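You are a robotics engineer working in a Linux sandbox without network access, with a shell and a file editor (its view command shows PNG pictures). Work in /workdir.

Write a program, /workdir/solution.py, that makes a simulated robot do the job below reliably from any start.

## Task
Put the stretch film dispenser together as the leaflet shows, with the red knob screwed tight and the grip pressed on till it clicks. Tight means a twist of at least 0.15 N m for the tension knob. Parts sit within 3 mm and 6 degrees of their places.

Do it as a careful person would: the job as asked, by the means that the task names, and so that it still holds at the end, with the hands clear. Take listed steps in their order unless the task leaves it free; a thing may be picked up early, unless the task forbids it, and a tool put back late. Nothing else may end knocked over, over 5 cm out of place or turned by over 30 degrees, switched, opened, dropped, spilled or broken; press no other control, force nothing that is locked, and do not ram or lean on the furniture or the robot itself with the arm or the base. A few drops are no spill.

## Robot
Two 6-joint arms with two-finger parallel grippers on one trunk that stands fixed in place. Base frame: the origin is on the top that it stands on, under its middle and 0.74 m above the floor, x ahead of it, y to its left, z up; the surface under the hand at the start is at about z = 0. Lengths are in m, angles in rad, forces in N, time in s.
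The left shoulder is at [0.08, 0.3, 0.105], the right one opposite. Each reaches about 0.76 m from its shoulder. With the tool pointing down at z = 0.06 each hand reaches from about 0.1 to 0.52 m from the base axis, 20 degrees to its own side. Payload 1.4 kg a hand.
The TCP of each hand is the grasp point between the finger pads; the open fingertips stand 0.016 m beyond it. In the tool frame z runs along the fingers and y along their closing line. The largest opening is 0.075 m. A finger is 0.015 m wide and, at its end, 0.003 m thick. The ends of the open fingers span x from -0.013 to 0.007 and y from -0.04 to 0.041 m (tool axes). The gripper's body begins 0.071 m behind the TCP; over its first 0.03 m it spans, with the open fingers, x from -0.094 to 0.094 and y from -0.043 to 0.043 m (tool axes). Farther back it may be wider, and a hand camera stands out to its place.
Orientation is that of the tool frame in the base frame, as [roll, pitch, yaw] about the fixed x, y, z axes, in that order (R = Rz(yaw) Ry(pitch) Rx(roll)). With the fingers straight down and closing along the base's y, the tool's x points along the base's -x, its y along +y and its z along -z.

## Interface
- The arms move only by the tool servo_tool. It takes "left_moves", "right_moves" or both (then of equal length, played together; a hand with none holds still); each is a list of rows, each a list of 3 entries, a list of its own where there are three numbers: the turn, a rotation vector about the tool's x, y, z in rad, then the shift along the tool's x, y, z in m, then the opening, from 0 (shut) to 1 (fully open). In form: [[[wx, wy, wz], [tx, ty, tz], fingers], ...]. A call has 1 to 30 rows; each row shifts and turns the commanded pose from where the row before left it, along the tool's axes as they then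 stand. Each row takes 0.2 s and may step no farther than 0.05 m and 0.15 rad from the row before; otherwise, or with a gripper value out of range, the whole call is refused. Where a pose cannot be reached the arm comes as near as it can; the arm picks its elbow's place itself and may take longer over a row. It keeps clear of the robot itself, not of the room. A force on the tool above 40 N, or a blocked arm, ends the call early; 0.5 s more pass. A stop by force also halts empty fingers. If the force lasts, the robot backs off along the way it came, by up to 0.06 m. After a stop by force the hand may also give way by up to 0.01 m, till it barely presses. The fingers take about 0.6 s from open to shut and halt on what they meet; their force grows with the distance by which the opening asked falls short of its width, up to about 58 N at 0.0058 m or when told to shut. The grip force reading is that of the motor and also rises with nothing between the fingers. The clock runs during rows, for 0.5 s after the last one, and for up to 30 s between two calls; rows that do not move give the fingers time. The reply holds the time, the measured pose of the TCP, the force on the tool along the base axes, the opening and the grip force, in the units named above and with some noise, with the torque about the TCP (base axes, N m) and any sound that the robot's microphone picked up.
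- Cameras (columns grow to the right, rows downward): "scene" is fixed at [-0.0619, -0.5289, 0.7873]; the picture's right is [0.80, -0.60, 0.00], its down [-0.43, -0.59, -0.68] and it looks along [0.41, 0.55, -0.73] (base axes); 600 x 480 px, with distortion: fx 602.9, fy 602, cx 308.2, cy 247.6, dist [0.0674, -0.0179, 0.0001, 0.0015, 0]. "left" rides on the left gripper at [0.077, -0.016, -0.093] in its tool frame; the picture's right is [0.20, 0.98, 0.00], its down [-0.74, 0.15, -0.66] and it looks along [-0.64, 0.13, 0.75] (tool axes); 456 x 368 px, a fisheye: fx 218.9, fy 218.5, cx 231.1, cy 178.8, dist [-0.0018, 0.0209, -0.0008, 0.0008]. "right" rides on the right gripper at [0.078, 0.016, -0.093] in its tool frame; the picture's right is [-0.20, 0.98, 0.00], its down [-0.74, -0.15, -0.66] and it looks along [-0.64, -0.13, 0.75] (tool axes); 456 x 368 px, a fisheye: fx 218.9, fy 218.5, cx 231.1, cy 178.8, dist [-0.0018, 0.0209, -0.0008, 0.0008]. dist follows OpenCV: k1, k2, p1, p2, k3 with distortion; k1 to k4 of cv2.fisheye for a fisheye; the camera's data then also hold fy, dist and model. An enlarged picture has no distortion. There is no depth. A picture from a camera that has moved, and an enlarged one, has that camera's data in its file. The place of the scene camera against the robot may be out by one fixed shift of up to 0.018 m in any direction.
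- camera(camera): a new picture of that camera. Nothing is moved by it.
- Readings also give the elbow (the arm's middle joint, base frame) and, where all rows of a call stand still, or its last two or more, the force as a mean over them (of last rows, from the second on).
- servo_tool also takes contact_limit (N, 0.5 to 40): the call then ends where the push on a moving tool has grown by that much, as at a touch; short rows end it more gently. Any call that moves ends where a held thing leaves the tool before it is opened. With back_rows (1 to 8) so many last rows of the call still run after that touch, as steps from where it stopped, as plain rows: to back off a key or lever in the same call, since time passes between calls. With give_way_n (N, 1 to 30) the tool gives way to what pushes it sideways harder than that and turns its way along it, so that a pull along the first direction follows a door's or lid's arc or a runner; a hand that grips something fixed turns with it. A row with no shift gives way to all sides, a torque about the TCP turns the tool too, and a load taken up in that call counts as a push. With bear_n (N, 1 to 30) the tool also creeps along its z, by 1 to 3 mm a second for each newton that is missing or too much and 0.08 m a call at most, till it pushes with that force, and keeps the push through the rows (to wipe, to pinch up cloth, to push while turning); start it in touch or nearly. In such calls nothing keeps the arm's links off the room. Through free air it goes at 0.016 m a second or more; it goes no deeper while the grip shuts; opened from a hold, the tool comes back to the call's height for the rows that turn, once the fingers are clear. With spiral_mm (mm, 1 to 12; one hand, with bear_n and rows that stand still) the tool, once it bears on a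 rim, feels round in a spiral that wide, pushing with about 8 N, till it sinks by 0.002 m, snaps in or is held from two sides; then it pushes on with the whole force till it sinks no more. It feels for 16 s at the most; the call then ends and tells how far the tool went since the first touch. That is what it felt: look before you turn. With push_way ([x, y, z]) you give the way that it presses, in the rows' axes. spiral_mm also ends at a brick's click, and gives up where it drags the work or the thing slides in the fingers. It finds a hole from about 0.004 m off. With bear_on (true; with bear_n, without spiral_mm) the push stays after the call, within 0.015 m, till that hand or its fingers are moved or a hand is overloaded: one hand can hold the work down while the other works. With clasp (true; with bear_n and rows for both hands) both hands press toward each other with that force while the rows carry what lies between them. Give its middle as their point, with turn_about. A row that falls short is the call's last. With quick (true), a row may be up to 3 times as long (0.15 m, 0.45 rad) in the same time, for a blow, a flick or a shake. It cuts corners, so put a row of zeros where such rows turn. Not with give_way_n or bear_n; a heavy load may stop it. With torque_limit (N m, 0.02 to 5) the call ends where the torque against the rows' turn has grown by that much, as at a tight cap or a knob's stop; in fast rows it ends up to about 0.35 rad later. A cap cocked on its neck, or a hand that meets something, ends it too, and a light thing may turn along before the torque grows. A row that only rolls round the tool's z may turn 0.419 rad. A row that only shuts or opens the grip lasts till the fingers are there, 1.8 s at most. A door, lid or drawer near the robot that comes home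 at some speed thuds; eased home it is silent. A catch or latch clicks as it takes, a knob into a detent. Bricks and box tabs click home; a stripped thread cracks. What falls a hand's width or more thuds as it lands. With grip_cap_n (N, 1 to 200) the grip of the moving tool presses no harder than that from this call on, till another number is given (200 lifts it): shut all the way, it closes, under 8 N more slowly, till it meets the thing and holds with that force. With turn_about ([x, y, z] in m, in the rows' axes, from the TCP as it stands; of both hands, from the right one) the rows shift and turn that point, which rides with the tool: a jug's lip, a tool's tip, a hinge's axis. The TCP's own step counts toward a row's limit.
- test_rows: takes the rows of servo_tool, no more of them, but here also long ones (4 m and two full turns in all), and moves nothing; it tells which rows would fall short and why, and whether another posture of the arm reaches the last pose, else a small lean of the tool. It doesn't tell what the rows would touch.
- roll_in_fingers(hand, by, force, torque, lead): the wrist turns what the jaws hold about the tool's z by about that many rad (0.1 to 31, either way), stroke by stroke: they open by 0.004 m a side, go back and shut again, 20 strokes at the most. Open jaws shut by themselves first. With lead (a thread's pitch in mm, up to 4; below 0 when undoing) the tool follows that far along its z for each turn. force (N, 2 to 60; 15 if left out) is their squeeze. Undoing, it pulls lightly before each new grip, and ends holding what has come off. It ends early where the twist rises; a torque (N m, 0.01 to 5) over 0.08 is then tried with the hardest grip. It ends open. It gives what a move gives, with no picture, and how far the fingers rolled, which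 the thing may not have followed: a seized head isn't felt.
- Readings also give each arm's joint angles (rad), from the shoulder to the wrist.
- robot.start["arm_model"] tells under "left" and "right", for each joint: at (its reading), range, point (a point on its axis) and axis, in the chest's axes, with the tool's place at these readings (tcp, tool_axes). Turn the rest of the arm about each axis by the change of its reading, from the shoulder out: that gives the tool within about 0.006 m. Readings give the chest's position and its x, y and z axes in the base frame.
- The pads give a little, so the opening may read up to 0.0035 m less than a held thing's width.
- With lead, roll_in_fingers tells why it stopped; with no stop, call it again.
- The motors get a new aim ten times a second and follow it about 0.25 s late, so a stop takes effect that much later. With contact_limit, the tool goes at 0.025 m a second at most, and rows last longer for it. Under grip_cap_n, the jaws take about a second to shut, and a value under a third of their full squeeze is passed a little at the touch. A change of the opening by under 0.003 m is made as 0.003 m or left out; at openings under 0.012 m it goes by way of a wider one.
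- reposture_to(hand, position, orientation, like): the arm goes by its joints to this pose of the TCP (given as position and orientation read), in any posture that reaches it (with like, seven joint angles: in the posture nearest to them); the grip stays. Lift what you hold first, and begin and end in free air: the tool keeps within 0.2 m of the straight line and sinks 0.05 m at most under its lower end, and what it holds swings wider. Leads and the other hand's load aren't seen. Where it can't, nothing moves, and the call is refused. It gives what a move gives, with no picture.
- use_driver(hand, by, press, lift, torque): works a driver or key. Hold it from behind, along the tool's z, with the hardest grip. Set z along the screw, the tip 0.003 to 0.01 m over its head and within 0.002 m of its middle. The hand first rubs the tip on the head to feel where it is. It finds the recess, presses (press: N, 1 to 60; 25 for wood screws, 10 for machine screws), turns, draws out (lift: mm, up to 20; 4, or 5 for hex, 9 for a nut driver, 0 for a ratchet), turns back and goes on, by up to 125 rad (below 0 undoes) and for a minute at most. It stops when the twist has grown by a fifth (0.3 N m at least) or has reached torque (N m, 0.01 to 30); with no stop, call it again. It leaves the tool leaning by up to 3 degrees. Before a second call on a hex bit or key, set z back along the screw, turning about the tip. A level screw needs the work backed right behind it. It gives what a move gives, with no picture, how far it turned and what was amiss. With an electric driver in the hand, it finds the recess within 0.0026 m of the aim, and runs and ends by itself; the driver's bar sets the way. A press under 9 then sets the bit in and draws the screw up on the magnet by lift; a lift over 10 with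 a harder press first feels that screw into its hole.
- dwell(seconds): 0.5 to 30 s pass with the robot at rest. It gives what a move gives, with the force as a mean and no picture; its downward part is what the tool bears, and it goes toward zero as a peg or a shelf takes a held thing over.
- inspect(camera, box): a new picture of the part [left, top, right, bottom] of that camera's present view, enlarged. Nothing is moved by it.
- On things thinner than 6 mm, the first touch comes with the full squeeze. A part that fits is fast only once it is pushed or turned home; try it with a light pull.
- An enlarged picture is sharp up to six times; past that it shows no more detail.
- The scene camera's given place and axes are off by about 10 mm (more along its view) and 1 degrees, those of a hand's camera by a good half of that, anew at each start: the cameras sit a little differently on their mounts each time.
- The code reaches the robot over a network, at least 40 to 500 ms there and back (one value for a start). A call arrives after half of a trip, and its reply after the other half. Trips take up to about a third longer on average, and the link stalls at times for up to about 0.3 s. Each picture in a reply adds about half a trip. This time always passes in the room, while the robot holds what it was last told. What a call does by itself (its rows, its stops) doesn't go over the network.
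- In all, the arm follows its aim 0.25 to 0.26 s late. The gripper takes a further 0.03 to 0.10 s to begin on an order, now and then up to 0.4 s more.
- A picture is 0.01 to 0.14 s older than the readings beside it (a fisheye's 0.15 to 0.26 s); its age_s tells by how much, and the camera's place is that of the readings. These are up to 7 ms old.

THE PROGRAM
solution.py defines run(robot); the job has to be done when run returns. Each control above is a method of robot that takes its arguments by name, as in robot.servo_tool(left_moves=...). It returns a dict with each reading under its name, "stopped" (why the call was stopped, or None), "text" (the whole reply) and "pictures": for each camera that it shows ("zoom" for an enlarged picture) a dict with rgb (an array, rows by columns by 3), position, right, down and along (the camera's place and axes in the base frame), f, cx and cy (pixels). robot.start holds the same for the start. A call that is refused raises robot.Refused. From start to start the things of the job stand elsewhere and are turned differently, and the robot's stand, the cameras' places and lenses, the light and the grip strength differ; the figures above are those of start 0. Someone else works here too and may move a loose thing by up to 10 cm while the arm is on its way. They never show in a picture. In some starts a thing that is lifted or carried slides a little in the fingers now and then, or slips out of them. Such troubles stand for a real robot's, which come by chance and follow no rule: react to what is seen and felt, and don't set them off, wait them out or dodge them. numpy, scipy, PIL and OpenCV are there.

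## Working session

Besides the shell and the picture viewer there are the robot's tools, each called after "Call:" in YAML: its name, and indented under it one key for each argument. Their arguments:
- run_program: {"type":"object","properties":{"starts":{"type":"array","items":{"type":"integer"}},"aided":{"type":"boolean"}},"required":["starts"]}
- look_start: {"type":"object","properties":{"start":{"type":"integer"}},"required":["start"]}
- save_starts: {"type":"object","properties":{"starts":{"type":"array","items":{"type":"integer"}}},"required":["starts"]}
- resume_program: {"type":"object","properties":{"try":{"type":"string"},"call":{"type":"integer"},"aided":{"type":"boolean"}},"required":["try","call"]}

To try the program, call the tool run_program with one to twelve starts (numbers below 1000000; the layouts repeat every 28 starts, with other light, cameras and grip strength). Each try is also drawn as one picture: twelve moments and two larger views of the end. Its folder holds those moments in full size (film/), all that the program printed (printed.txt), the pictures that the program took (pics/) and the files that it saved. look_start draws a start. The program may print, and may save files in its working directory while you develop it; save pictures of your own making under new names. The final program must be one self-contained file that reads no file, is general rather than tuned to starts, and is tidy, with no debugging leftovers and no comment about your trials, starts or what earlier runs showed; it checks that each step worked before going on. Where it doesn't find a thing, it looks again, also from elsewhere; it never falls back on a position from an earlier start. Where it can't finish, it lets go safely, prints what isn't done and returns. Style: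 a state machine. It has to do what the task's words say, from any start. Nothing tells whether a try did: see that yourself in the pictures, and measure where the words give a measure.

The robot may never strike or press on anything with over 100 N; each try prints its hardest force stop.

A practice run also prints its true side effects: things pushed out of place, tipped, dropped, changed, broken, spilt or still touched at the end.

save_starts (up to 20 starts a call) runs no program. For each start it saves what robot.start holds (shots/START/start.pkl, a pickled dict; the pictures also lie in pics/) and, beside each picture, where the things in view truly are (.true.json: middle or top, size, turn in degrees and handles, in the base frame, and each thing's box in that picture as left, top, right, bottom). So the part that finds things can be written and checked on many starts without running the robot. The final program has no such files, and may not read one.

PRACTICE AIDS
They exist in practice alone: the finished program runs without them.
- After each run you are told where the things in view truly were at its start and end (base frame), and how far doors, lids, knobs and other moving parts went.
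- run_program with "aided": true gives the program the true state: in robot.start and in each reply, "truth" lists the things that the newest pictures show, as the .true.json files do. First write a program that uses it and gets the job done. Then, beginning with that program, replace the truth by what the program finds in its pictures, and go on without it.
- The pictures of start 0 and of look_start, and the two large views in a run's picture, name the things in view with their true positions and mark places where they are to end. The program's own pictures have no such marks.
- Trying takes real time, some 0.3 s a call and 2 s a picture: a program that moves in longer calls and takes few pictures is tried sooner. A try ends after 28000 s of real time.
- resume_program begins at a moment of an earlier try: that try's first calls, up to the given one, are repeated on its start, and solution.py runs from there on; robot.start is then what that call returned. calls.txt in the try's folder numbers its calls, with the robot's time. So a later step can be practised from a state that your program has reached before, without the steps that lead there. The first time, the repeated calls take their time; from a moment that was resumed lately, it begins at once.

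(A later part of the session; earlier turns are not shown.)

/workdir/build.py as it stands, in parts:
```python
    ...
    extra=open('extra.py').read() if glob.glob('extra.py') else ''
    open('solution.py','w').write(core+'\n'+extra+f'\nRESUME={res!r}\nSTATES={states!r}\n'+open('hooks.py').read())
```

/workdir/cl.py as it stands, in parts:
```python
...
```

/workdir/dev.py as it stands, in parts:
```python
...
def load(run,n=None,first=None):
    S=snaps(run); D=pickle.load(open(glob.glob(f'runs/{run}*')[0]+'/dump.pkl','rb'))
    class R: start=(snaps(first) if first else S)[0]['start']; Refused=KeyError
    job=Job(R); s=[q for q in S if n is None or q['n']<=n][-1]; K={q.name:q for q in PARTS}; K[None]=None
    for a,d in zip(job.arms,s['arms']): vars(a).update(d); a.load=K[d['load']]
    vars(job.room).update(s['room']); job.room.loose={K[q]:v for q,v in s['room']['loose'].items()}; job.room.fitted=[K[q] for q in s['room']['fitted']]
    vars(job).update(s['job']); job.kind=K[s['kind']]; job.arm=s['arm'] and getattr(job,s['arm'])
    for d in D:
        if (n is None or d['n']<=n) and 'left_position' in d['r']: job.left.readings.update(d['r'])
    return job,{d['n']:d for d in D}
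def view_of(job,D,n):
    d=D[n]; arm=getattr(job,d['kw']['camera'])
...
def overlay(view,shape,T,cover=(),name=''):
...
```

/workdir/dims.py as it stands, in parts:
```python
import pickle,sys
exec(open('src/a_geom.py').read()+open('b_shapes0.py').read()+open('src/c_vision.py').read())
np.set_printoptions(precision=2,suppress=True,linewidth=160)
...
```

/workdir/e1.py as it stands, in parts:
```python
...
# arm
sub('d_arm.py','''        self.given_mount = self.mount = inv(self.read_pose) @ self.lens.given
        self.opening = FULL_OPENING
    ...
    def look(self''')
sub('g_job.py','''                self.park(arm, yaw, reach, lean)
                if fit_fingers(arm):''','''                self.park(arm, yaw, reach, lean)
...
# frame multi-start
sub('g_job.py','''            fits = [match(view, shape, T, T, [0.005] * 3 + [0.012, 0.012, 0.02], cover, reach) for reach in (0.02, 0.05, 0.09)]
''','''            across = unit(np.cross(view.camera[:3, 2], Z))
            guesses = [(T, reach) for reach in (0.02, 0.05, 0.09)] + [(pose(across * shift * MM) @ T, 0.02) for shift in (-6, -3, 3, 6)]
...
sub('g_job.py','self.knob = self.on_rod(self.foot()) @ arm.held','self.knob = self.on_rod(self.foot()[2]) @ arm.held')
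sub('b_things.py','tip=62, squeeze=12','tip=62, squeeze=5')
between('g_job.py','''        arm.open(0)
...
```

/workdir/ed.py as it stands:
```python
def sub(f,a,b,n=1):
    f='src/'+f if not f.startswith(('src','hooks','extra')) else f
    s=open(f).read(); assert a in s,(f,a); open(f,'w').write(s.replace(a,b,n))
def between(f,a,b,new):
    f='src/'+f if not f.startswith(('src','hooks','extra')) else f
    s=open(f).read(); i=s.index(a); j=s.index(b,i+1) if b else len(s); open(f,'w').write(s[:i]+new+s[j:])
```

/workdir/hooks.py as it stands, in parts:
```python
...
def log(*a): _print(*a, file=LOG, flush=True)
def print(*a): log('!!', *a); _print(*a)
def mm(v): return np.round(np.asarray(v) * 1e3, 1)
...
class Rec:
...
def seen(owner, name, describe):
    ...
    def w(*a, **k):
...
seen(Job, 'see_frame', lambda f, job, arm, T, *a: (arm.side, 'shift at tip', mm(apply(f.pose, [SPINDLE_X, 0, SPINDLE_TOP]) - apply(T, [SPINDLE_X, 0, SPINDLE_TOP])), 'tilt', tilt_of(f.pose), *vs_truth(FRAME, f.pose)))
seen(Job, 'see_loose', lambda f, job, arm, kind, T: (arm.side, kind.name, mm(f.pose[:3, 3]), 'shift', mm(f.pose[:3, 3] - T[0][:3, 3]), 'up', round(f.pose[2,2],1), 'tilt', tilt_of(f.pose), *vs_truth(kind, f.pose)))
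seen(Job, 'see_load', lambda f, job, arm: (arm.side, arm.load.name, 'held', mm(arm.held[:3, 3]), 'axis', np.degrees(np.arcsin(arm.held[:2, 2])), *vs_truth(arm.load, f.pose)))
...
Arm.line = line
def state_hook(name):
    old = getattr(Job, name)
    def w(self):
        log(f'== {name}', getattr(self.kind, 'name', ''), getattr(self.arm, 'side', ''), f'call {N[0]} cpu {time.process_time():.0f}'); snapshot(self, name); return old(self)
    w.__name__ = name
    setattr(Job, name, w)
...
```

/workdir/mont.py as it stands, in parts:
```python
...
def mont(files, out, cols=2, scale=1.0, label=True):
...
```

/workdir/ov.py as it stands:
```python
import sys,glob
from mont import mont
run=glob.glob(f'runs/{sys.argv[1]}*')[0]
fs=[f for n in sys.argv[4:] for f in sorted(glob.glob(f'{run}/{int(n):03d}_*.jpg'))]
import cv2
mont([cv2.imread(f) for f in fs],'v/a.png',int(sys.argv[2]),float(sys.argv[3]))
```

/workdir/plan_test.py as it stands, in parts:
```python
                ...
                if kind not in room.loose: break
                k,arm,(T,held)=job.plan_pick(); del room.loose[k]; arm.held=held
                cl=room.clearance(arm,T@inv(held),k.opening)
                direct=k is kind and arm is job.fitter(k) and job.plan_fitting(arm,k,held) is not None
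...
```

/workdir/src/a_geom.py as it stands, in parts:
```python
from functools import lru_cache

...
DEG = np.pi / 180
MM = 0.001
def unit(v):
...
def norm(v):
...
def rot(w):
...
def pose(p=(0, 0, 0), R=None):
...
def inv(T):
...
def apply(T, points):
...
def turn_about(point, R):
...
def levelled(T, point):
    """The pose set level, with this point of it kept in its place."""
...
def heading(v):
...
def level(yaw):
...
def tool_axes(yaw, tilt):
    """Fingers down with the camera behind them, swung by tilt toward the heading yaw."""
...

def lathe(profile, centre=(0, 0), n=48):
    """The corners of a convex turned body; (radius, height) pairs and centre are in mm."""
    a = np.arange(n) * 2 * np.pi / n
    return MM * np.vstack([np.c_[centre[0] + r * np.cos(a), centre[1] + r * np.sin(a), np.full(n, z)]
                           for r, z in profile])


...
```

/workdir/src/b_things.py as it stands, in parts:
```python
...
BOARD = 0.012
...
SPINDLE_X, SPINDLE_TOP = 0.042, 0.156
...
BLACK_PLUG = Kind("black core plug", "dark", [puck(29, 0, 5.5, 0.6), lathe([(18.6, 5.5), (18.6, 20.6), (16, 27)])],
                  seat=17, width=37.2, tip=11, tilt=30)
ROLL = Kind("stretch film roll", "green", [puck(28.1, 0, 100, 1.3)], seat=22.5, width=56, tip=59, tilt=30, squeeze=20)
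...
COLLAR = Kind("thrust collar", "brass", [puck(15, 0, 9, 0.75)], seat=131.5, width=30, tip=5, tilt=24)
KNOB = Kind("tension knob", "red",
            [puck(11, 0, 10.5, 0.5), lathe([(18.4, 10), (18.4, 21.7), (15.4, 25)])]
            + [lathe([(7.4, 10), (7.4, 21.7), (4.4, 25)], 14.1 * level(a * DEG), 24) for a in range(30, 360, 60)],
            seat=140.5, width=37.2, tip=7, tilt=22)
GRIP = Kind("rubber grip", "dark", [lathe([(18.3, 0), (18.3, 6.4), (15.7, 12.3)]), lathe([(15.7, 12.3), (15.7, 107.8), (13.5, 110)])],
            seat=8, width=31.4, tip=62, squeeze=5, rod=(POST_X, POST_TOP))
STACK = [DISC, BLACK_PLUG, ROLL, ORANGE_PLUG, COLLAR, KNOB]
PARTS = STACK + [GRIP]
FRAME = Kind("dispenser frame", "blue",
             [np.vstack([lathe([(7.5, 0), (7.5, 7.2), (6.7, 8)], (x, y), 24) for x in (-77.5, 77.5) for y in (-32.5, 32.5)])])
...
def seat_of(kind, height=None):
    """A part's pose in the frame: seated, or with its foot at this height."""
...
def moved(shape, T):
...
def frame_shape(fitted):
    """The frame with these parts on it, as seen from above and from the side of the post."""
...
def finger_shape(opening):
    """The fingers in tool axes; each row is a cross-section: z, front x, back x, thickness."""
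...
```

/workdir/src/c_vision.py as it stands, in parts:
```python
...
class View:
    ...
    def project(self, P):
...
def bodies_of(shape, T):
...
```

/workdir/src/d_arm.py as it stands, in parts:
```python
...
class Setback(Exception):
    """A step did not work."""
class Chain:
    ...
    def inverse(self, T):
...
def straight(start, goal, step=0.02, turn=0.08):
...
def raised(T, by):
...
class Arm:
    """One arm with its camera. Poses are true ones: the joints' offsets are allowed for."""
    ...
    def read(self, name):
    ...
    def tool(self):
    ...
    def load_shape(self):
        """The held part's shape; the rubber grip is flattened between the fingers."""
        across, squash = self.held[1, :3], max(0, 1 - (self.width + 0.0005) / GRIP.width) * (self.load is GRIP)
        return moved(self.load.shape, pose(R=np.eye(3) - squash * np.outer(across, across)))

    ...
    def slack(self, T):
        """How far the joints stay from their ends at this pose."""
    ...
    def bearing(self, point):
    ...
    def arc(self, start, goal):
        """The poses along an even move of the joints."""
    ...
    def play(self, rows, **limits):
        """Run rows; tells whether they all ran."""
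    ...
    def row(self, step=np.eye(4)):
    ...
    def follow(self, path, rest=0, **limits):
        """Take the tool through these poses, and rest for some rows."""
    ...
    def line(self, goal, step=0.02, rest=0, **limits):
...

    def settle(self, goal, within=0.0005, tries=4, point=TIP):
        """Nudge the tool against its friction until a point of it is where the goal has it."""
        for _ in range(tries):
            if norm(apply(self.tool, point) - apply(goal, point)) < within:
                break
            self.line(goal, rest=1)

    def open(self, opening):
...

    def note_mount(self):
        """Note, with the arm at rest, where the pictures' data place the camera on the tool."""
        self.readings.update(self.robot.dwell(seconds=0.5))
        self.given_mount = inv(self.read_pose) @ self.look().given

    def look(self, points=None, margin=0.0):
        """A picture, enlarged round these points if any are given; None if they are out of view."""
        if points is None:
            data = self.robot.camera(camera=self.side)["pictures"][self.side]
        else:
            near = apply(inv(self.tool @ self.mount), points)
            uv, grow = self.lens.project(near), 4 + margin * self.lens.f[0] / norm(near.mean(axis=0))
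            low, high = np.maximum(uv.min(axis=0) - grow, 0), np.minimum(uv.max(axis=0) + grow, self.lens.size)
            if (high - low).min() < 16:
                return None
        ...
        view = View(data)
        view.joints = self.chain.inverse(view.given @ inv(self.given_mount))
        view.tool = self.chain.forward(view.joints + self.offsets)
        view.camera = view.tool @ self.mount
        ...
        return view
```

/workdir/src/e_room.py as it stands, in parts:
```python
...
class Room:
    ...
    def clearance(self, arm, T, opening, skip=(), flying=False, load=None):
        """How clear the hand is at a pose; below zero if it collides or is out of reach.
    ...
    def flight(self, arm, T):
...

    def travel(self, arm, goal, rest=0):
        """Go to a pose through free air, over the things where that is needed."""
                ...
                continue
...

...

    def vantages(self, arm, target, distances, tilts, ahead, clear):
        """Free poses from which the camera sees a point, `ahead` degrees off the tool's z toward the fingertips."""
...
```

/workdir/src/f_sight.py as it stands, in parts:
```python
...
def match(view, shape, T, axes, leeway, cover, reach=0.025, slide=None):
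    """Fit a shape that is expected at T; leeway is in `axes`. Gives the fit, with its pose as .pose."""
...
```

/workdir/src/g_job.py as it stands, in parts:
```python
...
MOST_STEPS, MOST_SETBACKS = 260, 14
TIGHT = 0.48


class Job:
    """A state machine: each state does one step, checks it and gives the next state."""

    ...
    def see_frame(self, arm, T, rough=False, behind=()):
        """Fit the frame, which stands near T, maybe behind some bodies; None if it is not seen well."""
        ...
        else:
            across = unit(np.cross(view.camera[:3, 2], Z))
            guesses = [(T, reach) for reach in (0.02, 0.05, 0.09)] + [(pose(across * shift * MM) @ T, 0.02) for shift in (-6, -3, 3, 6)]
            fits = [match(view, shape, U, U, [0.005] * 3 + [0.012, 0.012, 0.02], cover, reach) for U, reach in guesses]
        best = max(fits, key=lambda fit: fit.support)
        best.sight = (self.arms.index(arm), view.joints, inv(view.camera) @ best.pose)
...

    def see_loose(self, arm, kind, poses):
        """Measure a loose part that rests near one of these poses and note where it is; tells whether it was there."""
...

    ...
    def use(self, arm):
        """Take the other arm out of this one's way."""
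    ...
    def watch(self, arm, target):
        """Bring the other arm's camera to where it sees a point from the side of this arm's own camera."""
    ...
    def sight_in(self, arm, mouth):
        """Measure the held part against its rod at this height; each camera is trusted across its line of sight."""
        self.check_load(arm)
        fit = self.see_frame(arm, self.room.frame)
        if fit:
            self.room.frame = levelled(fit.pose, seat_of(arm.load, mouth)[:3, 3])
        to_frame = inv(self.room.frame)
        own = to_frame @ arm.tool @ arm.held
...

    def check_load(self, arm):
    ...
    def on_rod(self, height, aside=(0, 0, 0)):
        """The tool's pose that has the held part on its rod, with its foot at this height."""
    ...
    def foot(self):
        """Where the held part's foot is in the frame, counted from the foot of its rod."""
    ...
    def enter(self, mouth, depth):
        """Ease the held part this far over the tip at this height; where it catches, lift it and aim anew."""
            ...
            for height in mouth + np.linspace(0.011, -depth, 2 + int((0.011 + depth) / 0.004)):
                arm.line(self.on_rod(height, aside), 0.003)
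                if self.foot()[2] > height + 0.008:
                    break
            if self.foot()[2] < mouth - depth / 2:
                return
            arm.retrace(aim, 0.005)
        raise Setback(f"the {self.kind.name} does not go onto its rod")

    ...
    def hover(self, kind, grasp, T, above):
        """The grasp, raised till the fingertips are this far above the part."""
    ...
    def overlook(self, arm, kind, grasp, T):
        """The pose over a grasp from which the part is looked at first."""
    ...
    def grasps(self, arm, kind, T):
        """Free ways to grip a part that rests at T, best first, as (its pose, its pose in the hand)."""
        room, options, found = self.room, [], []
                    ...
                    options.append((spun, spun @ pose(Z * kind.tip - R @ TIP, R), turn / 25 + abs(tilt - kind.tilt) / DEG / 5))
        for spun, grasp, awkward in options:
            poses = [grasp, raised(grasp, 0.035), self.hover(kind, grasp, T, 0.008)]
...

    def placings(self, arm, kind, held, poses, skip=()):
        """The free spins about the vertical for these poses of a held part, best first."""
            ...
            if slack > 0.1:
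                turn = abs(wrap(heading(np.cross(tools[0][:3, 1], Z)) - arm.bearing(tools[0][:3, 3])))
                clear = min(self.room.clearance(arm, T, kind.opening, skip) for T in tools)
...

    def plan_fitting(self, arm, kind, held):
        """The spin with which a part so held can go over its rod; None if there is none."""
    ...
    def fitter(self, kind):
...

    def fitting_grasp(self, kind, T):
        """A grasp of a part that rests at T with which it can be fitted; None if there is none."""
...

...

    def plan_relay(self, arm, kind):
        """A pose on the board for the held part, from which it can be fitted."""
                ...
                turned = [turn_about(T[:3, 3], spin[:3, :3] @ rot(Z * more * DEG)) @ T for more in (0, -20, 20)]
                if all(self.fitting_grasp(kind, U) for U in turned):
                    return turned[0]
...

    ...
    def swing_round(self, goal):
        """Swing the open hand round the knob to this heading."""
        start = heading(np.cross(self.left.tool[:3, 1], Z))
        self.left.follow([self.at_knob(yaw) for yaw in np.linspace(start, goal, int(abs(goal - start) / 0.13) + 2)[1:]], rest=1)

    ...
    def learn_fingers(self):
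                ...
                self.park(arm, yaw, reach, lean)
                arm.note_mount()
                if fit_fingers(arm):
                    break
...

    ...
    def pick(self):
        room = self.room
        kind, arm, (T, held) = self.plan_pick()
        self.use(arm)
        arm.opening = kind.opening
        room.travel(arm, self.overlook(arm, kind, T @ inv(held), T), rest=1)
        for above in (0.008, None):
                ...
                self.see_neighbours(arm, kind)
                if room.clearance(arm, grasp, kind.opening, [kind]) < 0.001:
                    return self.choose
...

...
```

```bash
cd /workdir && python3 ov.py 015_start0 3 0.8 415 416 417 418 430 432; grep "see_frame\|from_side" runs/015_start0/log.txt | cut -c1-260 | sed "s/{.*}//"
```

```text
416_see_frame NO 0.46 n211  right shift at tip [ 5.9 -4.9  1.9] tilt [-0.4 -0.1] err [ 6.2 -2.8  1.6] ttilt 0
417_see_frame ok 0.80 n369  left shift at tip [-1.5 -2.5  1.5] tilt [ 0.2 -0.3] err [-2.  -0.7  1.7] ttilt 0
418_see_from_side ok 0.73 n118  own [-55.5   1.2 122.6] [-0.4 -0.2] side [-56.    3.9 118.7] [-0.7 -0.1]
430_see_frame NO 0.48 n221  right shift at tip [ 2.5 -6.7  5.9] tilt [-0.8  0.5] err [ 3.7 -0.8  5.3] ttilt 0
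431_see_frame ok 0.77 n352  left shift at tip [-1.3 -2.6  1.5] tilt [ 0.2 -0.3] err [-1.8 -0.9  1.6] ttilt 0
432_see_from_side ok 0.74 n118  own [-56.6  -2.7 126. ] [0.1 0.6] side [-54.3  -1.7 123.1] [ 1.7 -0.6]
447_see_frame ok 0.75 n260  left shift at tip [-1.3 -2.4  1.6] tilt [ 0.2 -0.3] err [-1.8 -0.6  1.7] ttilt 0
452_see_frame ok 0.76 n279  left shift at tip [-1.5 -3.6 -0.5] tilt [0.3 0.6] err [-2.2 -3.  -0.3] ttilt 0
```

View /workdir/v/a.png

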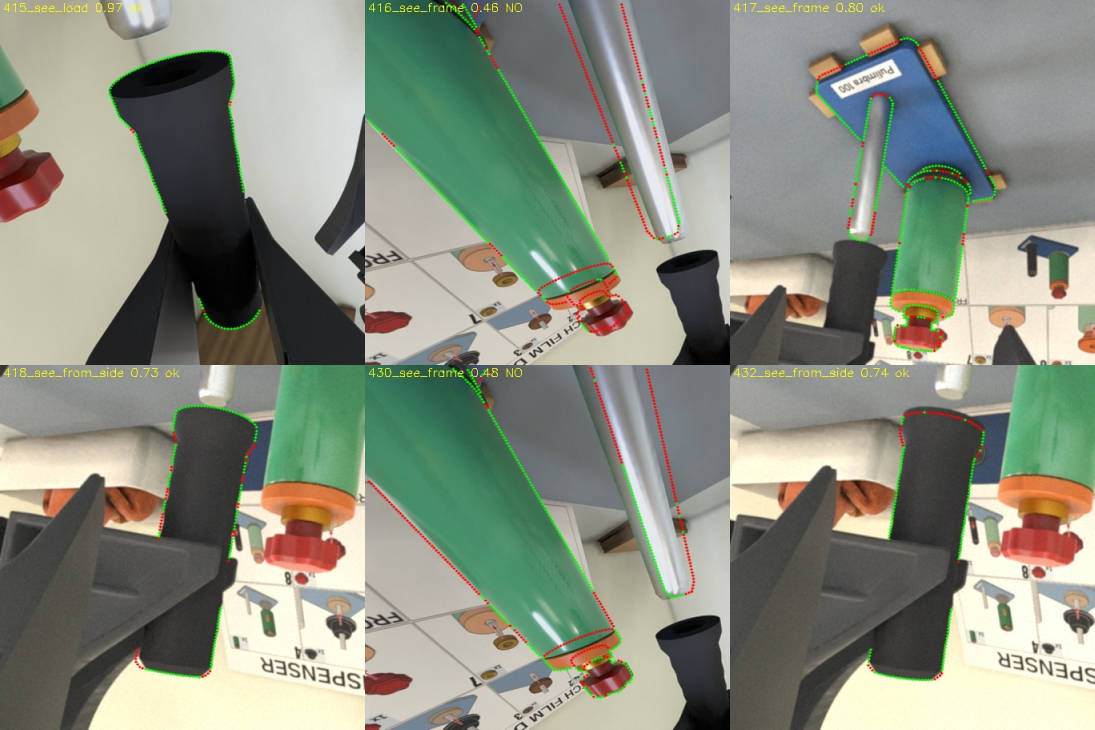

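```bash
cd /workdir && cat > sq.py <<'E'
from dev import *
import sys,re
ims=[]
for run,first,ns in (('015_start0','014_start0',(418,432)),('014_start4',None,(427,439,461,473)),('014_start0',None,(414,443,462,467))):
  for n in ns:
    job,D=load(run,n,first); room=job.room; arm=job.right; w=job.left
    def serve(a,k):
        class Rb: camera=inspect=staticmethod(lambda **kw:{'pictures':{'zoom':list(D[k]['r']['pictures'].values())[0]}})
        a.robot=Rb
    serve(w,n-1); fr=job.see_frame(w,room.frame); serve(w,n); view=w.look(apply(room.frame,GRIP.corners),1)
    T=arm.tool@arm.held; cover=view.fingers+bodies_of(finger_shape(arm.width),inv(view.camera)@arm.tool)
    out=[]
    a=arm.held[1,:3]; b=np.cross(Z,a)
    for s,k in ((0,0),(.05,0),(.05,.05),(.1,0),(.1,.05),(.1,.1),(.15,.1),(.15,.15)):
        shape=moved(GRIP.shape,pose(R=np.eye(3)-s*np.outer(a,a)+k*np.outer(b,b)))
        f=max((match(view,shape,pose(Z*dz)@T,T,[.003]*3+[.05,.05,.02],cover,r) for r in (.015,.04) for dz in (0,-.003,.003)),key=lambda f:f.support); out.append(f'{s}/{k}:{f.support:.2f}')
        if (s,k)==(.1,.1): ims.append(overlay(view,shape,f.pose,cover,str(n)))
    print(n,arm.width,*out)
mont(ims[:8],'v/a.png',4,.8)
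E
python3 sq.py
```

```text
418 0.029 0/0:0.72 0.05/0:0.74 0.05/0.05:0.70 0.1/0:0.72 0.1/0.05:0.71 0.1/0.1:0.63 0.15/0.1:0.64 0.15/0.15:0.42
432 0.0302 0/0:0.74 0.05/0:0.75 0.05/0.05:0.64 0.1/0:0.74 0.1/0.05:0.70 0.1/0.1:0.71 0.15/0.1:0.65 0.15/0.15:0.45
427 0.0274 0/0:0.77 0.05/0:0.75 0.05/0.05:0.67 0.1/0:0.74 0.1/0.05:0.66 0.1/0.1:0.62 0.15/0.1:0.67 0.15/0.15:0.66
439 0.0302 0/0:0.75 0.05/0:0.74 0.05/0.05:0.63 0.1/0:0.75 0.1/0.05:0.60 0.1/0.1:0.68 0.15/0.1:0.67 0.15/0.15:0.62
461 0.0302 0/0:0.75 0.05/0:0.88 0.05/0.05:0.77 0.1/0:0.95 0.1/0.05:0.85 0.1/0.1:0.69 0.15/0.1:0.66 0.15/0.15:0.65
473 0.0302 0/0:0.76 0.05/0:0.86 0.05/0.05:0.71 0.1/0:0.93 0.1/0.05:0.69 0.1/0.1:0.71 0.15/0.1:0.70 0.15/0.15:0.66
414 0.0279 0/0:0.71 0.05/0:0.67 0.05/0.05:0.64 0.1/0:0.65 0.1/0.05:0.65 0.1/0.1:0.61 0.15/0.1:0.62 0.15/0.15:0.61
443 0.03 0/0:0.72 0.05/0:0.71 0.05/0.05:0.66 0.1/0:0.76 0.1/0.05:0.67 0.1/0.1:0.65 0.15/0.1:0.66 0.15/0.15:0.62
462 0.03 0/0:0.78 0.05/0:0.83 0.05/0.05:0.71 0.1/0:0.87 0.1/0.05:0.77 0.1/0.1:0.70 0.15/0.1:0.70 0.15/0.15:0.69
467 0.03 0/0:0.76 0.05/0:0.81 0.05/0.05:0.71 0.1/0:0.88 0.1/0.05:0.84 0.1/0.1:0.69 0.15/0.1:0.63 0.15/0.15:0.70
```

```bash
cd /workdir && cat > e2.py <<'E'
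from ed import *
between('d_arm.py','    def note_mount','    def look(self','''    def pause(self):
        self.readings.update(self.robot.dwell(seconds=0.5))

''')
sub('g_job.py','''                arm.note_mount()
''','')
sub('d_arm.py','view.joints = self.chain.inverse(view.given @ inv(self.given_mount))','view.joints = self.chain.inverse(self.read_pose)')
sub('d_arm.py','''    def settle(self''','''    def wiggle(self, radius):
        """Go once round a small level circle and back to its middle."""
        ring = [np.zeros(3)] + [radius * level(a) for a in np.arange(9) * np.pi / 4] + [np.zeros(3)]
        self.play([self.row(pose((b - a) @ self.tool[:3, :3])) for a, b in zip(ring, ring[1:])])

    def settle(self''')
sub('d_arm.py','''        across, squash = self.held[1, :3], max(0, 1 - (self.width + 0.0005) / GRIP.width) * (self.load is GRIP)
''','''        across, squash = self.held[1, :3], 0.07 * (self.load is GRIP)
''')
sub('g_job.py','''            across = unit(np.cross(view.camera[:3, 2], Z))
            guesses = [(T, reach) for reach in (0.02, 0.05, 0.09)] + [(pose(across * shift * MM) @ T, 0.02) for shift in (-6, -3, 3, 6)]
            fits = [match(view, shape, U, U, [0.005] * 3 + [0.012, 0.012, 0.02], cover, reach) for U, reach in guesses]
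''','''            fits = [match(view, shape, T, T, [0.005] * 3 + [0.012, 0.012, 0.02], cover, reach) for reach in (0.02, 0.05, 0.09)]
''')
sub('g_job.py','''    def see_loose(''','''    def see_rod(self, arm):
        """Fit the bare part of the held part's rod alone; None if it is not seen well."""
        kind, T = arm.load, self.room.frame
        shape = [(tone, body) for tone, body in frame_shape(self.room.fitted) if tone == "steel" and body[0, 0] * kind.rod_x > 0]
        view = arm.look(np.vstack(bodies_of(shape, T)), 0.012) if shape else None
        if view is None:
            return None
        tip, cover = T @ seat_of(kind, kind.rod_top), self.cover(arm, view, FRAME, T)
        across = unit(np.cross(tip[:3, 3] - view.camera[:3, 3], Z))
        shifts = [pose(across * shift) for shift in np.arange(-9, 9.1, 1.5) * MM]
        best = max((match(view, shape, S @ T, S @ tip, [0.003] * 3 + [0.01, 0.01, 0.001], cover, 0.015) for S in shifts),
                   key=lambda fit: fit.support)
        return best if best.support > 0.68 and best.points > 40 else None

    def see_loose(''')
sub('g_job.py','''        self.check_load(arm)
        fit = self.see_frame(arm, self.room.frame)
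        if fit:
            self.room.frame = levelled(fit.pose, seat_of(arm.load, mouth)[:3, 3])
''','''        arm.pause()
        self.check_load(arm)
        fit = self.see_frame(arm, self.room.frame) or self.see_rod(arm)
        if fit:
            self.room.frame = levelled(fit.pose, seat_of(arm.load, mouth)[:3, 3])
''')
sub('g_job.py','''                arm.line(self.on_rod(height, aside), 0.003)
                if self.foot()[2] > height + 0.008:
''','''                arm.line(self.on_rod(height, aside), 0.003)
                for radius in (0.003, 0.005):
                    if self.foot()[2] > height + 0.004 > mouth - 0.02 and height < mouth - 0.006 and self.kind is not KNOB:
                        arm.wiggle(radius)
                if self.foot()[2] > height + 0.008:
''')
sub('hooks.py',"seen(Job, 'see_loose'","seen(Job, 'see_rod', lambda f, job, arm: (arm.side, 'shift at tip', mm(apply(f.pose, [arm.load.rod_x, 0, arm.load.rod_top]) - apply(job.room.frame, [arm.load.rod_x, 0, arm.load.rod_top]))))\nseen(Job, 'see_loose'")
sub('hooks.py',"def state_hook","""_wig = Arm.wiggle
def wig(self, r):
    _wig(self, r); log('      miss wiggle foot', mm(apply(inv(JOB[0].room.frame) @ self.tool, self.held[:3, 3])))
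Arm.wiggle = wig
def state_hook""")
E
python3 e2.py
cat > extra.py <<'E'
# repeat the entry many times
def thread_(self):
    arm, kind, room, top = self.arm, self.kind, self.room, self.kind.rod_top
    self.use(arm)
    room.travel(arm, self.on_rod(top + 0.03), rest=1)
    self.watch(arm, apply(room.frame, [kind.rod_x, 0, top + 0.015]))
    for k in range(7):
        log('!! trial', k)
        self.enter(top, 0.013)
        log('!! in')
        for h in np.arange(self.foot()[2]+.006, top+.03, .008): arm.line(self.on_rod(h), .004)
        arm.line(self.on_rod(top+.03, .004*level(k*1.7)))
    return None
Job.thread=thread_
Job.finish=lambda s: None
E
python3 build.py resume 014_start4 419
```

```text
resume in thread
```

Call:
resume_program:
  try: "runs/014_start4"
  call: 419
  aided: true

```text
start 4: the program ran to its end; ended at 960 s after 170 calls; force stops 0; side effects: film grip is still touched; picture: runs/016_start4/film.png
truly, at the start (base frame, m): brake disc middle [0.405, 0.035, 0.017], turned -71.0 degrees; black core plug middle [0.325, 0.35, 0.026], turned -90.0 degrees; stretch film roll middle [0.443, 0.316, 0.062], turned 26.0 degrees; orange core plug middle [0.449, -0.182, 0.027], turned -132.0 degrees; thrust collar middle [0.339, 0.014, 0.017], turned -127.0 degrees; tension knob middle [0.42, -0.331, 0.025], turned -180.0 degrees; rubber grip middle [0.312, -0.291, 0.029], turned 15.0 degrees; dispenser frame middle [0.325, 0.115, 0.09], turned -180.0 degrees; orange t-shirt middle [0.597, -0.347, 0.04], its own corners (two of the hem, then the upper outer ends) [[0.553, -0.354, 0.006], [0.598, -0.355, 0.005], [0.652, -0.425, 0.005], [0.584, -0.237, 0.005]], the middle of its top edge [0.644, -0.332, 0.006], 19%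 lying open; white clothes tub middle [0.599, -0.34, 0.038], turned -90.0 degrees; grey work board middle [0.325, 0.05, 0.009], turned -90.0 degrees; leaflet middle [0.599, 0.08, 0.133], turned -90.0 degrees; bundle of card pads middle [0.606, 0.57, 0.014], turned -87.0 degrees
truly, at the end (base frame, m): brake disc middle [0.367, 0.114, 0.024], turned -76.0 degrees; black core plug middle [0.367, 0.115, 0.042], turned -145.0 degrees; stretch film roll middle [0.367, 0.115, 0.085], turned -8.0 degrees; orange core plug middle [0.367, 0.114, 0.129], turned -123.0 degrees; thrust collar middle [0.368, 0.114, 0.148], turned -136.0 degrees; tension knob middle [0.367, 0.114, 0.165], turned 158.0 degrees; rubber grip middle [0.267, 0.112, 0.207], turned -158.0 degrees; dispenser frame middle [0.325, 0.115, 0.09], turned 179.0 degrees; grey work board middle [0.325, 0.05, 0.009], turned -90.0 degrees; leaflet middle [0.599, 0.08, 0.133], turned -90.0 degrees
```

```bash
cd /workdir && sed -i 's/^        if .line. not in m\[3\] or len(sys.argv)>4:/        if not re.search("line|wig|retrace",m[3]) or len(sys.argv)>4:/; s/if f: out+=. (.+/if f: out+=(" W(" if "wig" in l else " (")+/' cl.py && python3 cl.py 016_start4 "== thread rubber" 50; grep see_rod runs/016_start4/log.txt
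```

```text
== thread rubber grip right call 419 cpu 1 |420r travel z218.6 F(1.0,0.9,0.3) T-0.02 |421r travel z201. F(1.2,0.1,0.9) T-0.03 |422l travel z203.2 F(0.3,0.9,1.1) T0.0
!! trial 0 (-56.4,0.2,124.4 F0.2)
 fused [-55.4 1.4 121.1] [-0.1 -0.1] middle [-55.6 1.3 176.1] truly [-55. 2. 176.] 0 (-56.1,0.1,118. F2.1) (-56.2,0.4,117. F-2.7) (-55.8,-0.3,111.7 F-0.7) (-56.3,0.,108.9 F0.6) (-55.1,0.9,105. F-0.2) (-54.5,-0.5,103.7 F0.1) (-57.,0.7,98.6 F0.6) (-55.9,-0.3,95.5 F1.0)
!! in (-55.2,-1.3,95.5 F-2.5) (-57.,-3.1,100.8 F-0.6) (-56.2,1.5,123.3 F-2.4) (-56.2,0.4,126.4 F-2.6) (-56.8,0.8,133.4 F-0.8) (-53.1,-1.,138.5 F-1.7)
!! trial 1 (-54.1,0.8,128.4 F-0.5)
 fused [-53.9 4.1 128.9] [-1. -2.9] middle [-54.8 1.4 183.8] truly [-55. 2. 183.] 3 (-54.8,-1.4,117.5 F1.4)
 fused [-55.4 -1.1 117.6] [0.3 0.5] middle [-55.1 -0.7 172.6] truly [-55. 0. 172.] 0 (-57.3,1.1,119.6 F-0.2) (-55.,0.4,121. F0.2) (-55.8,-0.1,112.4 F-0.1) (-56.8,-0.1,108.3 F-0.6) (-55.4,0.5,106.5 F0.0) (-55.5,-0.,101.1 F1.0) (-55.5,-0.,101.1 F1.4) (-56.6,0.6,93.2 F0.2)
!! in (-56.5,-0.5,92.2 F-2.8) (-57.2,-3.2,103.3 F-1.2) (-56.2,2.,116.5 F-0.5) (-55.,0.1,125.3 F-1.8) (-55.7,-0.5,131.2 F-0.6) (-55.9,3.7,139.2 F-3.3)
!! trial 2 (-55.7,1.5,128.3 F-0.1)
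 fused [-55. 4.8 128.5] [-1.4 -3. ] middle [-56.3 2. 183.4] truly [-56. 3. 182.] 4 (-57.3,-1.1,115.2 F-0.2)
 fused [-55.9 -1.2 115.3] [0.5 0.8] middle [-55.5 -0.4 170.3] truly [-56. 0. 169.] 1 (-56.4,1.1,120.8 F-0.1) (-56.,0.1,119.3 F0.8) (-55.6,-0.1,114. F0.4) (-56.3,-0.1,108.6 F-0.4) (-57.1,0.4,104.8 F-0.4) (-54.8,-0.5,103. F0.0) (-55.6,0.5,98.3 F0.7) (-55.2,-0.4,94.2 F-1.0)
!! in (-57.,0.3,94.2 F-1.1) (-57.,-2.8,106.3 F-2.0) (-54.6,-0.,116.7 F-3.6) (-56.2,0.8,125.3 F-1.6) (-55.8,0.1,130.8 F-1.8) (-59.2,-1.6,139.6 F-1.4)
!! trial 3 (-57.,0.8,128. F-0.6)
 fused [-56.2 4.4 127.3] [-1.8 -2.8] middle [-57.9 1.7 182.2] truly [-58. 2. 182.] 4 (-57.4,-0.7,118.1 F-0.6)
 fused [-58.1 -0.7 118.3] [-0.1 0.3] middle [-58.2 -0.4 173.3] truly [-58. 0. 173.] 0 (-55.6,-0.7,120.9 F-2.4) (-55.1,2.3,121.5 F1.4) (-56.,0.6,111.4 F0.4) (-56.5,-0.2,107.8 F2.0) (-56.2,-0.4,105.6 F0.9) (-56.5,0.,103.1 F1.4) (-55.6,0.8,102.9 F1.7) W(-56.4,2.,99.9 F-0.4) (-55.8,1.5,98.8 F-0.1)
!! in (-55.4,1.1,99.1 F-2.1) (-58.,-5.4,99.8 F-4.2) (-54.2,-1.3,124.9 F-2.3) (-54.9,-0.,129.2 F-1.5) (-57.5,0.3,137.7 F-3.5) (-53.9,-2.4,140. F-1.0)
!! trial 4 (-54.4,-1.,127.4 F-0.6)
 fused [-50.4 3.1 127. ] [-1.8 -4.3] middle [-52.1 -1.1 181.8] truly [-52. -1. 182.] 5 (-55.3,-1.4,121.3 F-2.2)
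 fused [-57. -0.8 121.7] [ 0.3 -0.2] middle [-56.6 -1. 176.7] truly [-57. 0. 177.] 1 (-57.2,0.2,119. F0.3) (-56.3,1.1,118.3 F-0.2) (-55.1,0.9,112.4 F-0.1) (-56.,-0.8,108.2 F-0.4) (-55.8,0.6,104.9 F0.0) (-54.7,-1.1,101.2 F1.0) (-57.1,0.7,99. F0.2) (-55.,-0.4,95.3 F0.1)
!! in (-57.,-0.,95. F-2.2) (-56.4,-0.8,108.3 F-1.6) (-56.7,0.,117.7 F-0.3) (-55.7,1.,124.7 F-2.7) (-55.9,-1.5,133. F-2.3) (-54.6,2.7,142.5 F-2.6)
!! trial 5 (-54.2,0.7,125.3 F0.9)
 fused [-55.3 1.4 125. ] [-0.4 -0.6] middle [-55.6 0.8 180. ] truly [-56. 1. 181.] 1 (-55.8,0.5,120.1 F-0.5) (-55.7,-1.,115.4 F0.4) (-55.8,0.2,112. F-0.6) (-55.6,0.1,108.7 F0.0) (-56.3,-0.8,104.8 F0.2) (-56.2,0.7,104. F1.1) (-55.,1.,103.6 F1.2) W(-55.9,1.,96.1 F-0.6) (-56.4,1.3,96. F-0.1)
!! in (-56.6,0.2,96.4 F-2.4) (-55.9,-2.5,110.8 F-0.4) (-56.1,0.5,117.4 F-0.6) (-56.3,-0.3,124.3 F-2.5) (-56.,-0.3,134.4 F-1.0) (-56.9,1.7,139.8 F-1.6)
!! trial 6 (-57.2,1.5,127.2 F-0.2)
 fused [-55.7 3.4 126.9] [-0.8 -2.1] middle [-56.5 1.4 181.8] truly [-56. 2. 183.] 3 (-56.6,-0.,117. F-1.7) (-55.9,-0.2,117.1 F-0.3) (-55.5,0.9,114.2 F0.2) (-56.3,-0.5,107.4 F0.3) (-55.8,0.5,105.3 F-0.2) (-56.1,0.5,103. F0.3) (-55.9,1.,102.7 F1.3) W(-55.6,0.3,97.5 F-1.1) (-56.4,0.6,96.9 F0.5)
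!! in (-55.3,-1.,97.5 F-3.6) (-55.7,-1.,108.6 F0.3) (-57.5,-0.7,118.3 F-1.2) (-55.,-0.8,126.4 F-3.1) (-55.3,0.9,134.6 F-1.2) (-58.6,-3.1,138.6 F0.2)
== finish rubber grip right call 589 cpu 20
```

```bash
cd /workdir && echo "" > extra.py && cat > e3.py <<'E'
from ed import *
between('e_room.py','    def travel(','    def vantages','''    def route(self, arm, goal):
        """The freest way to a pose, over the things where that is needed, and by how much it is less free than wished."""
        start, best = arm.tool, (None, 1.0)
        for height, squared in [(h, False) for h in np.r_[0, np.arange(0.08, 0.33, 0.04)]] + [(h, True) for h in (0.16, 0.2, 0.24, 0.28)]:
            up = self.aloft(arm, start, height) if not squared else self.aloft(arm, self.squared(arm, start), height)
            over = self.aloft(arm, self.squared(arm, goal) if squared else goal, height)
            if up is None or over is None:
                continue
            join = arm.arc if squared else lambda a, b: [] if a is b else straight(a, b, 0.025)
            path = join(start, up) + arm.arc(up, over) + join(over, goal)
            gaps = np.array([self.flight(arm, T) for T in [start] + path])
            places = np.array([T[:3, 3] for T in [start] + path])
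            wished = np.minimum(gaps[0] + 0.2 * norm(places - places[0]), gaps[-1] + 0.2 * norm(places - places[-1]))
            lack = (np.minimum(wished - 0.003, 0.025) - gaps).max()
            if lack < best[1] and (lack <= 0 or gaps[1:].min() > 0.001):
                best = (path, lack)
            if lack <= 0:
                break
        return best

    def travel(self, arm, goal):
        path, _ = self.route(arm, goal)
        if path is None:
            raise Setback(f"there is no free way for the {arm.side} arm")
        if not arm.follow(path, rest=1):
            raise Setback(f"the {arm.side} arm was stopped on its way")

    @staticmethod
    def squared(arm, T):
        """The pose turned to face away from the arm's foot."""
        return turn_about(T[:3, 3], rot(Z * (arm.bearing(T[:3, 3]) - facing(T)))) @ T

    @staticmethod
    def aloft(arm, T, height):
        """The pose at this height at least, leaning outward as far as the arm needs."""
        if T[2, 3] >= height:
            return T if arm.slack(T) > -0.5 else None
        across = np.cross(level(arm.bearing(T[:3, 3])), Z)
        for lean in np.arange(0, 50, 5) * DEG:
            higher = pose([T[0, 3], T[1, 3], height], rot(across * lean) @ T[:3, :3])
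            if arm.slack(higher) > 0.12:
                return higher
        return None

''')
sub('a_geom.py','''def lathe(''','''def facing(T):
    """The heading yaw of a tool's pose."""
    return heading(np.cross(T[:3, 1], Z))


def lathe(''')
import re
s=open('src/g_job.py').read()
s=re.sub(r'(room\.travel\(.*), rest=1\)',r'\1)',s)
s=s.replace('heading(np.cross(tools[0][:3, 1], Z))','facing(tools[0])').replace('heading(np.cross(self.left.tool[:3, 1], Z))','facing(self.left.tool)')
open('src/g_job.py','w').write(s)
between('g_job.py','        for spun, grasp, awkward in options:','    def placings','''        chance = np.random.default_rng(self.setbacks)
        for spun, grasp, awkward in options:
            poses = [grasp, raised(grasp, 0.035), self.hover(kind, grasp, T, 0.008)]
            for opening, merit in ((kind.opening, 0), (kind.width + 0.009, -8)):
                clear = min(room.clearance(arm, U, opening, [kind]) for U in poses)
                over = self.overlook(arm, kind, grasp, T) if clear > 0.003 else None
                if over is not None and room.clearance(arm, over, opening, [kind]) > 0.008:
                    merit += min(clear, 0.016) / MM - awkward + chance.normal() * min(self.setbacks, 4)
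                    found.append((merit, Grasp(kind, arm, spun, inv(grasp) @ spun, opening)))
                    break
        return [grasp for _, grasp in sorted(found, key=lambda pair: -pair[0])]

''')
sub('g_job.py','"""Free ways to grip a part that rests at T, best first, as (its pose, its pose in the hand)."""','"""Free ways to grip a part that rests at T, best first; after setbacks their order varies."""')
sub('g_job.py','''TIGHT = 0.48
''','''TIGHT = 0.48

# A way to grip a part: its pose on the board, its pose in the hand, and the opening of the fingers.
Grasp = namedtuple("Grasp", "kind arm place held opening")
''')
sub('a_geom.py','from functools','from collections import namedtuple\nfrom functools')
between('g_job.py','    def fitting_grasp','    def plan_relay','''    def fitting_grasps(self, kind, T):
        """The grasps of a part that rests at T with which it can be fitted."""
        return (g for g in self.grasps(self.fitter(kind), kind, T)[:20] if self.plan_fitting(g.arm, kind, g.held) is not None)

    def any_grasps(self, kind):
        return (g for arm in (self.right, self.left) for g in self.grasps(arm, kind, self.room.loose[kind])[:10])

    def choices(self):
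        """What may be picked now, best first. Parts that the roll would box in, or that are in the way, are moved aside."""
        kind, loose = self.kind, self.room.loose
        spindle = apply(self.room.frame, X * SPINDLE_X)
        for other in PARTS[PARTS.index(ROLL) + 1:] if kind is ROLL else []:
            if norm((apply(loose[other], other.middle) - spindle)[:2]) < 0.1:
                yield from self.any_grasps(other)
        yield from self.fitting_grasps(kind, loose[kind])
        yield from self.any_grasps(kind)
        for other in sorted(set(loose) - {kind}, key=lambda other: norm(loose[other][:3, 3] - loose[kind][:3, 3])):
            if norm(loose[other][:3, 3] - loose[kind][:3, 3]) < 0.17:
                yield from self.any_grasps(other)

    def plan_pick(self):
        """The best grasp to which there is a free way."""
        for most_lack in (0.006, 0.02):
            for grasp in self.choices():
                kind, arm, T, held, arm.opening = grasp
                if self.room.route(arm, self.overlook(arm, kind, T @ inv(held), T))[1] < most_lack:
                    return grasp
        raise Setback(f"the {self.kind.name} cannot be gripped where it is")

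''')
sub('g_job.py','if all(self.fitting_grasp(kind, U) for U in turned):','if all(any(self.fitting_grasps(kind, U)) for U in turned):')
sub('g_job.py','''        kind, arm, (T, held) = self.plan_pick()
        self.use(arm)
        arm.opening = kind.opening
''','''        kind, arm, T, held, opening = self.plan_pick()
        self.use(arm)
''')
sub('g_job.py','if room.clearance(arm, grasp, kind.opening, [kind]) < 0.001:','if room.clearance(arm, grasp, opening, [kind]) < 0.001:')
sub('b_things.py','tip=62, squeeze=5','tip=62, squeeze=6')
E
python3 e3.py && sed -i 's/k,arm,(T,held)=job.plan_pick(); del room.loose\[k\]; arm.held=held/k,arm,T,held,op=job.plan_pick(); del room.loose[k]; arm.held=held/; s/cl=room.clearance(arm,T@inv(held),k.opening)/cl=room.clearance(arm,T@inv(held),op)/' plan_test.py plan_rand.py && python3 - <<'E'
s=open('/workdir/plan_test.py').read()
s=s.replace("    return job\n","""    for a in job.arms: put(a,pose(a.base*[1,1,0]+.24*level(a.outward*25*DEG)+Z*.26,tool_axes(a.outward*25*DEG,28*DEG)))
    return job
def put(a,T): a.readings[a.side+'_position']=T[:3,3]; a.readings[a.side+'_orientation']=Rotation.from_matrix(T[:3,:3]).as_euler('xyz')
""")
open('/workdir/plan_test.py','w').write(s)
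E
cat > t8.py <<'E'
from dev import *
for run,n,kind in (('014_start8',93,BLACK_PLUG),('014_start11',124,ROLL),('014_start11',219,COLLAR)):
    job,D=load(run,n); job.setbacks=0; job.kind=kind; room=job.room; room.floor=BOARD; room.frame=job.frame; t=time.time()
    k,arm,T,held,op=job.plan_pick(); g=T@inv(held)
    print(k.name,arm.side,op,np.degrees(facing(g)-arm.bearing(g[:3,3])),room.clearance(arm,g,op,[k]),room.route(arm,job.overlook(arm,k,g,T))[1],time.time()-t)
E
python3 t8.py; python3 plan_test.py
```

```text
black core plug left 0.075 -93.7038734913541 0.0064541051360127 -0.0018164473250254429 1.5958175659179688
stretch film roll left 0.07320000000000002 -1.927824803777962 0.08080197648420549 -0.006781302422877604 1.7704246044158936
0 0.115 braL16 blaL16 strL84 oraR16> oraL68 thrL7 tenL35 rubR47 7s
1 0.115 braL20 blaL26 strL78 oraR20> oraL49 thrL19 tenL14 rubR6 5s
2 0.115 braL21 blaL26 strL98 oraR33> oraL49 thrL17 tenR68> tenL25 rubR82 5s
3 0.115 braL7 blaL20 thrR18> strL99 oraL8 thrL49 tenL33 rubR44 5s
4 0.115 braL6 blaL40 strL65 oraL21 thrL18 tenR28> tenL25 rubR82 4s
5 0.115 braL21 blaL32 thrR19> strL69 oraR26> oraL26 thrL49 tenL14 rubR82 7s
6 0.165 braL11 blaL21 strL60 oraR25> oraL49 thrL23 rubR19> tenL8 rubR81 6s
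7 0.065 braL16 blaL16 strL97 oraR17> oraL33 thrL12 tenL7 rubR44 5s
8 0.215 braL31 blaL8 strL101 oraL18 thrL17 tenR22> tenL42 rubR80 4s
9 0.115 braL18 blaL17 thrR20> strL82 oraR31> oraL26 thrL49 tenR25> tenL25 rubR52 7s
10 0.115 braL14 blaL21 strL85 oraL52 thrL36 tenR37> tenL25 rubR13 3s
11 0.065 braL35 blaL16 thrR3> strL88 oraR16> oraL24 thrL33 tenL14 rubR23> rubR75 7s
12 0.115 braL27 blaL34 strL67 oraL67 thrL20 tenR44> tenL25 rubR17> rubR82 4s
13 0.215 braL16 blaL23 strL58 oraL16 thrL60 tenR12> tenL42 rubR56 3s
14 0.115 braL21 blaL16 strL96 oraR25> oraL68 thrL5 tenR24> tenL25 rubR75 6s
15 0.115 braL8> braL38 blaL53 strL84 oraL32 thrL28 tenR29> tenL25 rubR12 6s
16 0.065 braL17 blaL19 strL98 oraR28> oraL33 thrL13 tenL14 rubR82 5s
17 0.115 braL9 blaL26 strL72 oraR18> oraL49 thrL17 tenL54 rubR40 5s
18 0.115 braL5 blaL19 thrR18> strL84 oraL16 thrL49 tenL54 rubR21 6s
19 0.115 braL21 blaL21 strL84 oraL28 thrL28 tenL54 rubR25 3sTraceback (most recent call last):
  File "/workdir/t8.py", line 4, in <module>
    k,arm,T,held,op=job.plan_pick(); g=T@inv(held)
                    ~~~~~~~~~~~~~^^
  File "<string>", line 1214, in plan_pick
dev.Setback: the thrust collar cannot be gripped where it is
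```

```bash
cd /workdir && cat > stops.py <<'E'
from dev import *
ims=[]
for n in (16,20,30,34):
    job,D=load('014_start11',n); j2,_=load('014_start11',57)
    for a,b in zip(job.arms,j2.arms): a.offsets,a.mount=b.offsets,b.mount
    while D[n]['call']!='inspect': n+=1
    job,D=load('014_start11',n)
    for a,b in zip(job.arms,j2.arms): a.offsets,a.mount=b.offsets,b.mount
    arm,view=view_of(job,D,n)
    f=match(view,frame_shape([]),j2.frame,j2.frame,[.005]*3+[.012,.012,.02],view.fingers,.03)
    for z in (0.008,):
        xs,ys=np.meshgrid(np.arange(-.12,.12,.0004),np.arange(-.07,.07,.0004))
        uv=view.project(apply(inv(view.camera)@f.pose,np.c_[xs.ravel(),ys.ravel(),np.full(xs.size,z)])).reshape(*xs.shape,2).astype(np.float32)
        im=cv2.remap(view.rgb[:,:,::-1].copy(),uv[...,0],uv[...,1],cv2.INTER_LINEAR)
        for x in np.arange(-.12,.121,.01): cv2.line(im,(int((x+.12)/.0004),0),(int((x+.12)/.0004),400),(0,255,255) if abs(x)>1e-6 else (0,0,255),1) if abs(x)>.055 or abs(x)<1e-6 else 0
        for y in (-.06,-.05,-.04,-.01,0,.01,.04,.05,.06): cv2.line(im,(0,int((y+.07)/.0004)),(600,int((y+.07)/.0004)),(0,255,255),1)
        ims.append(im)
mont(ims,'v/a.png',2,1)
E
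python3 stops.py
```

```text
(no output)
```

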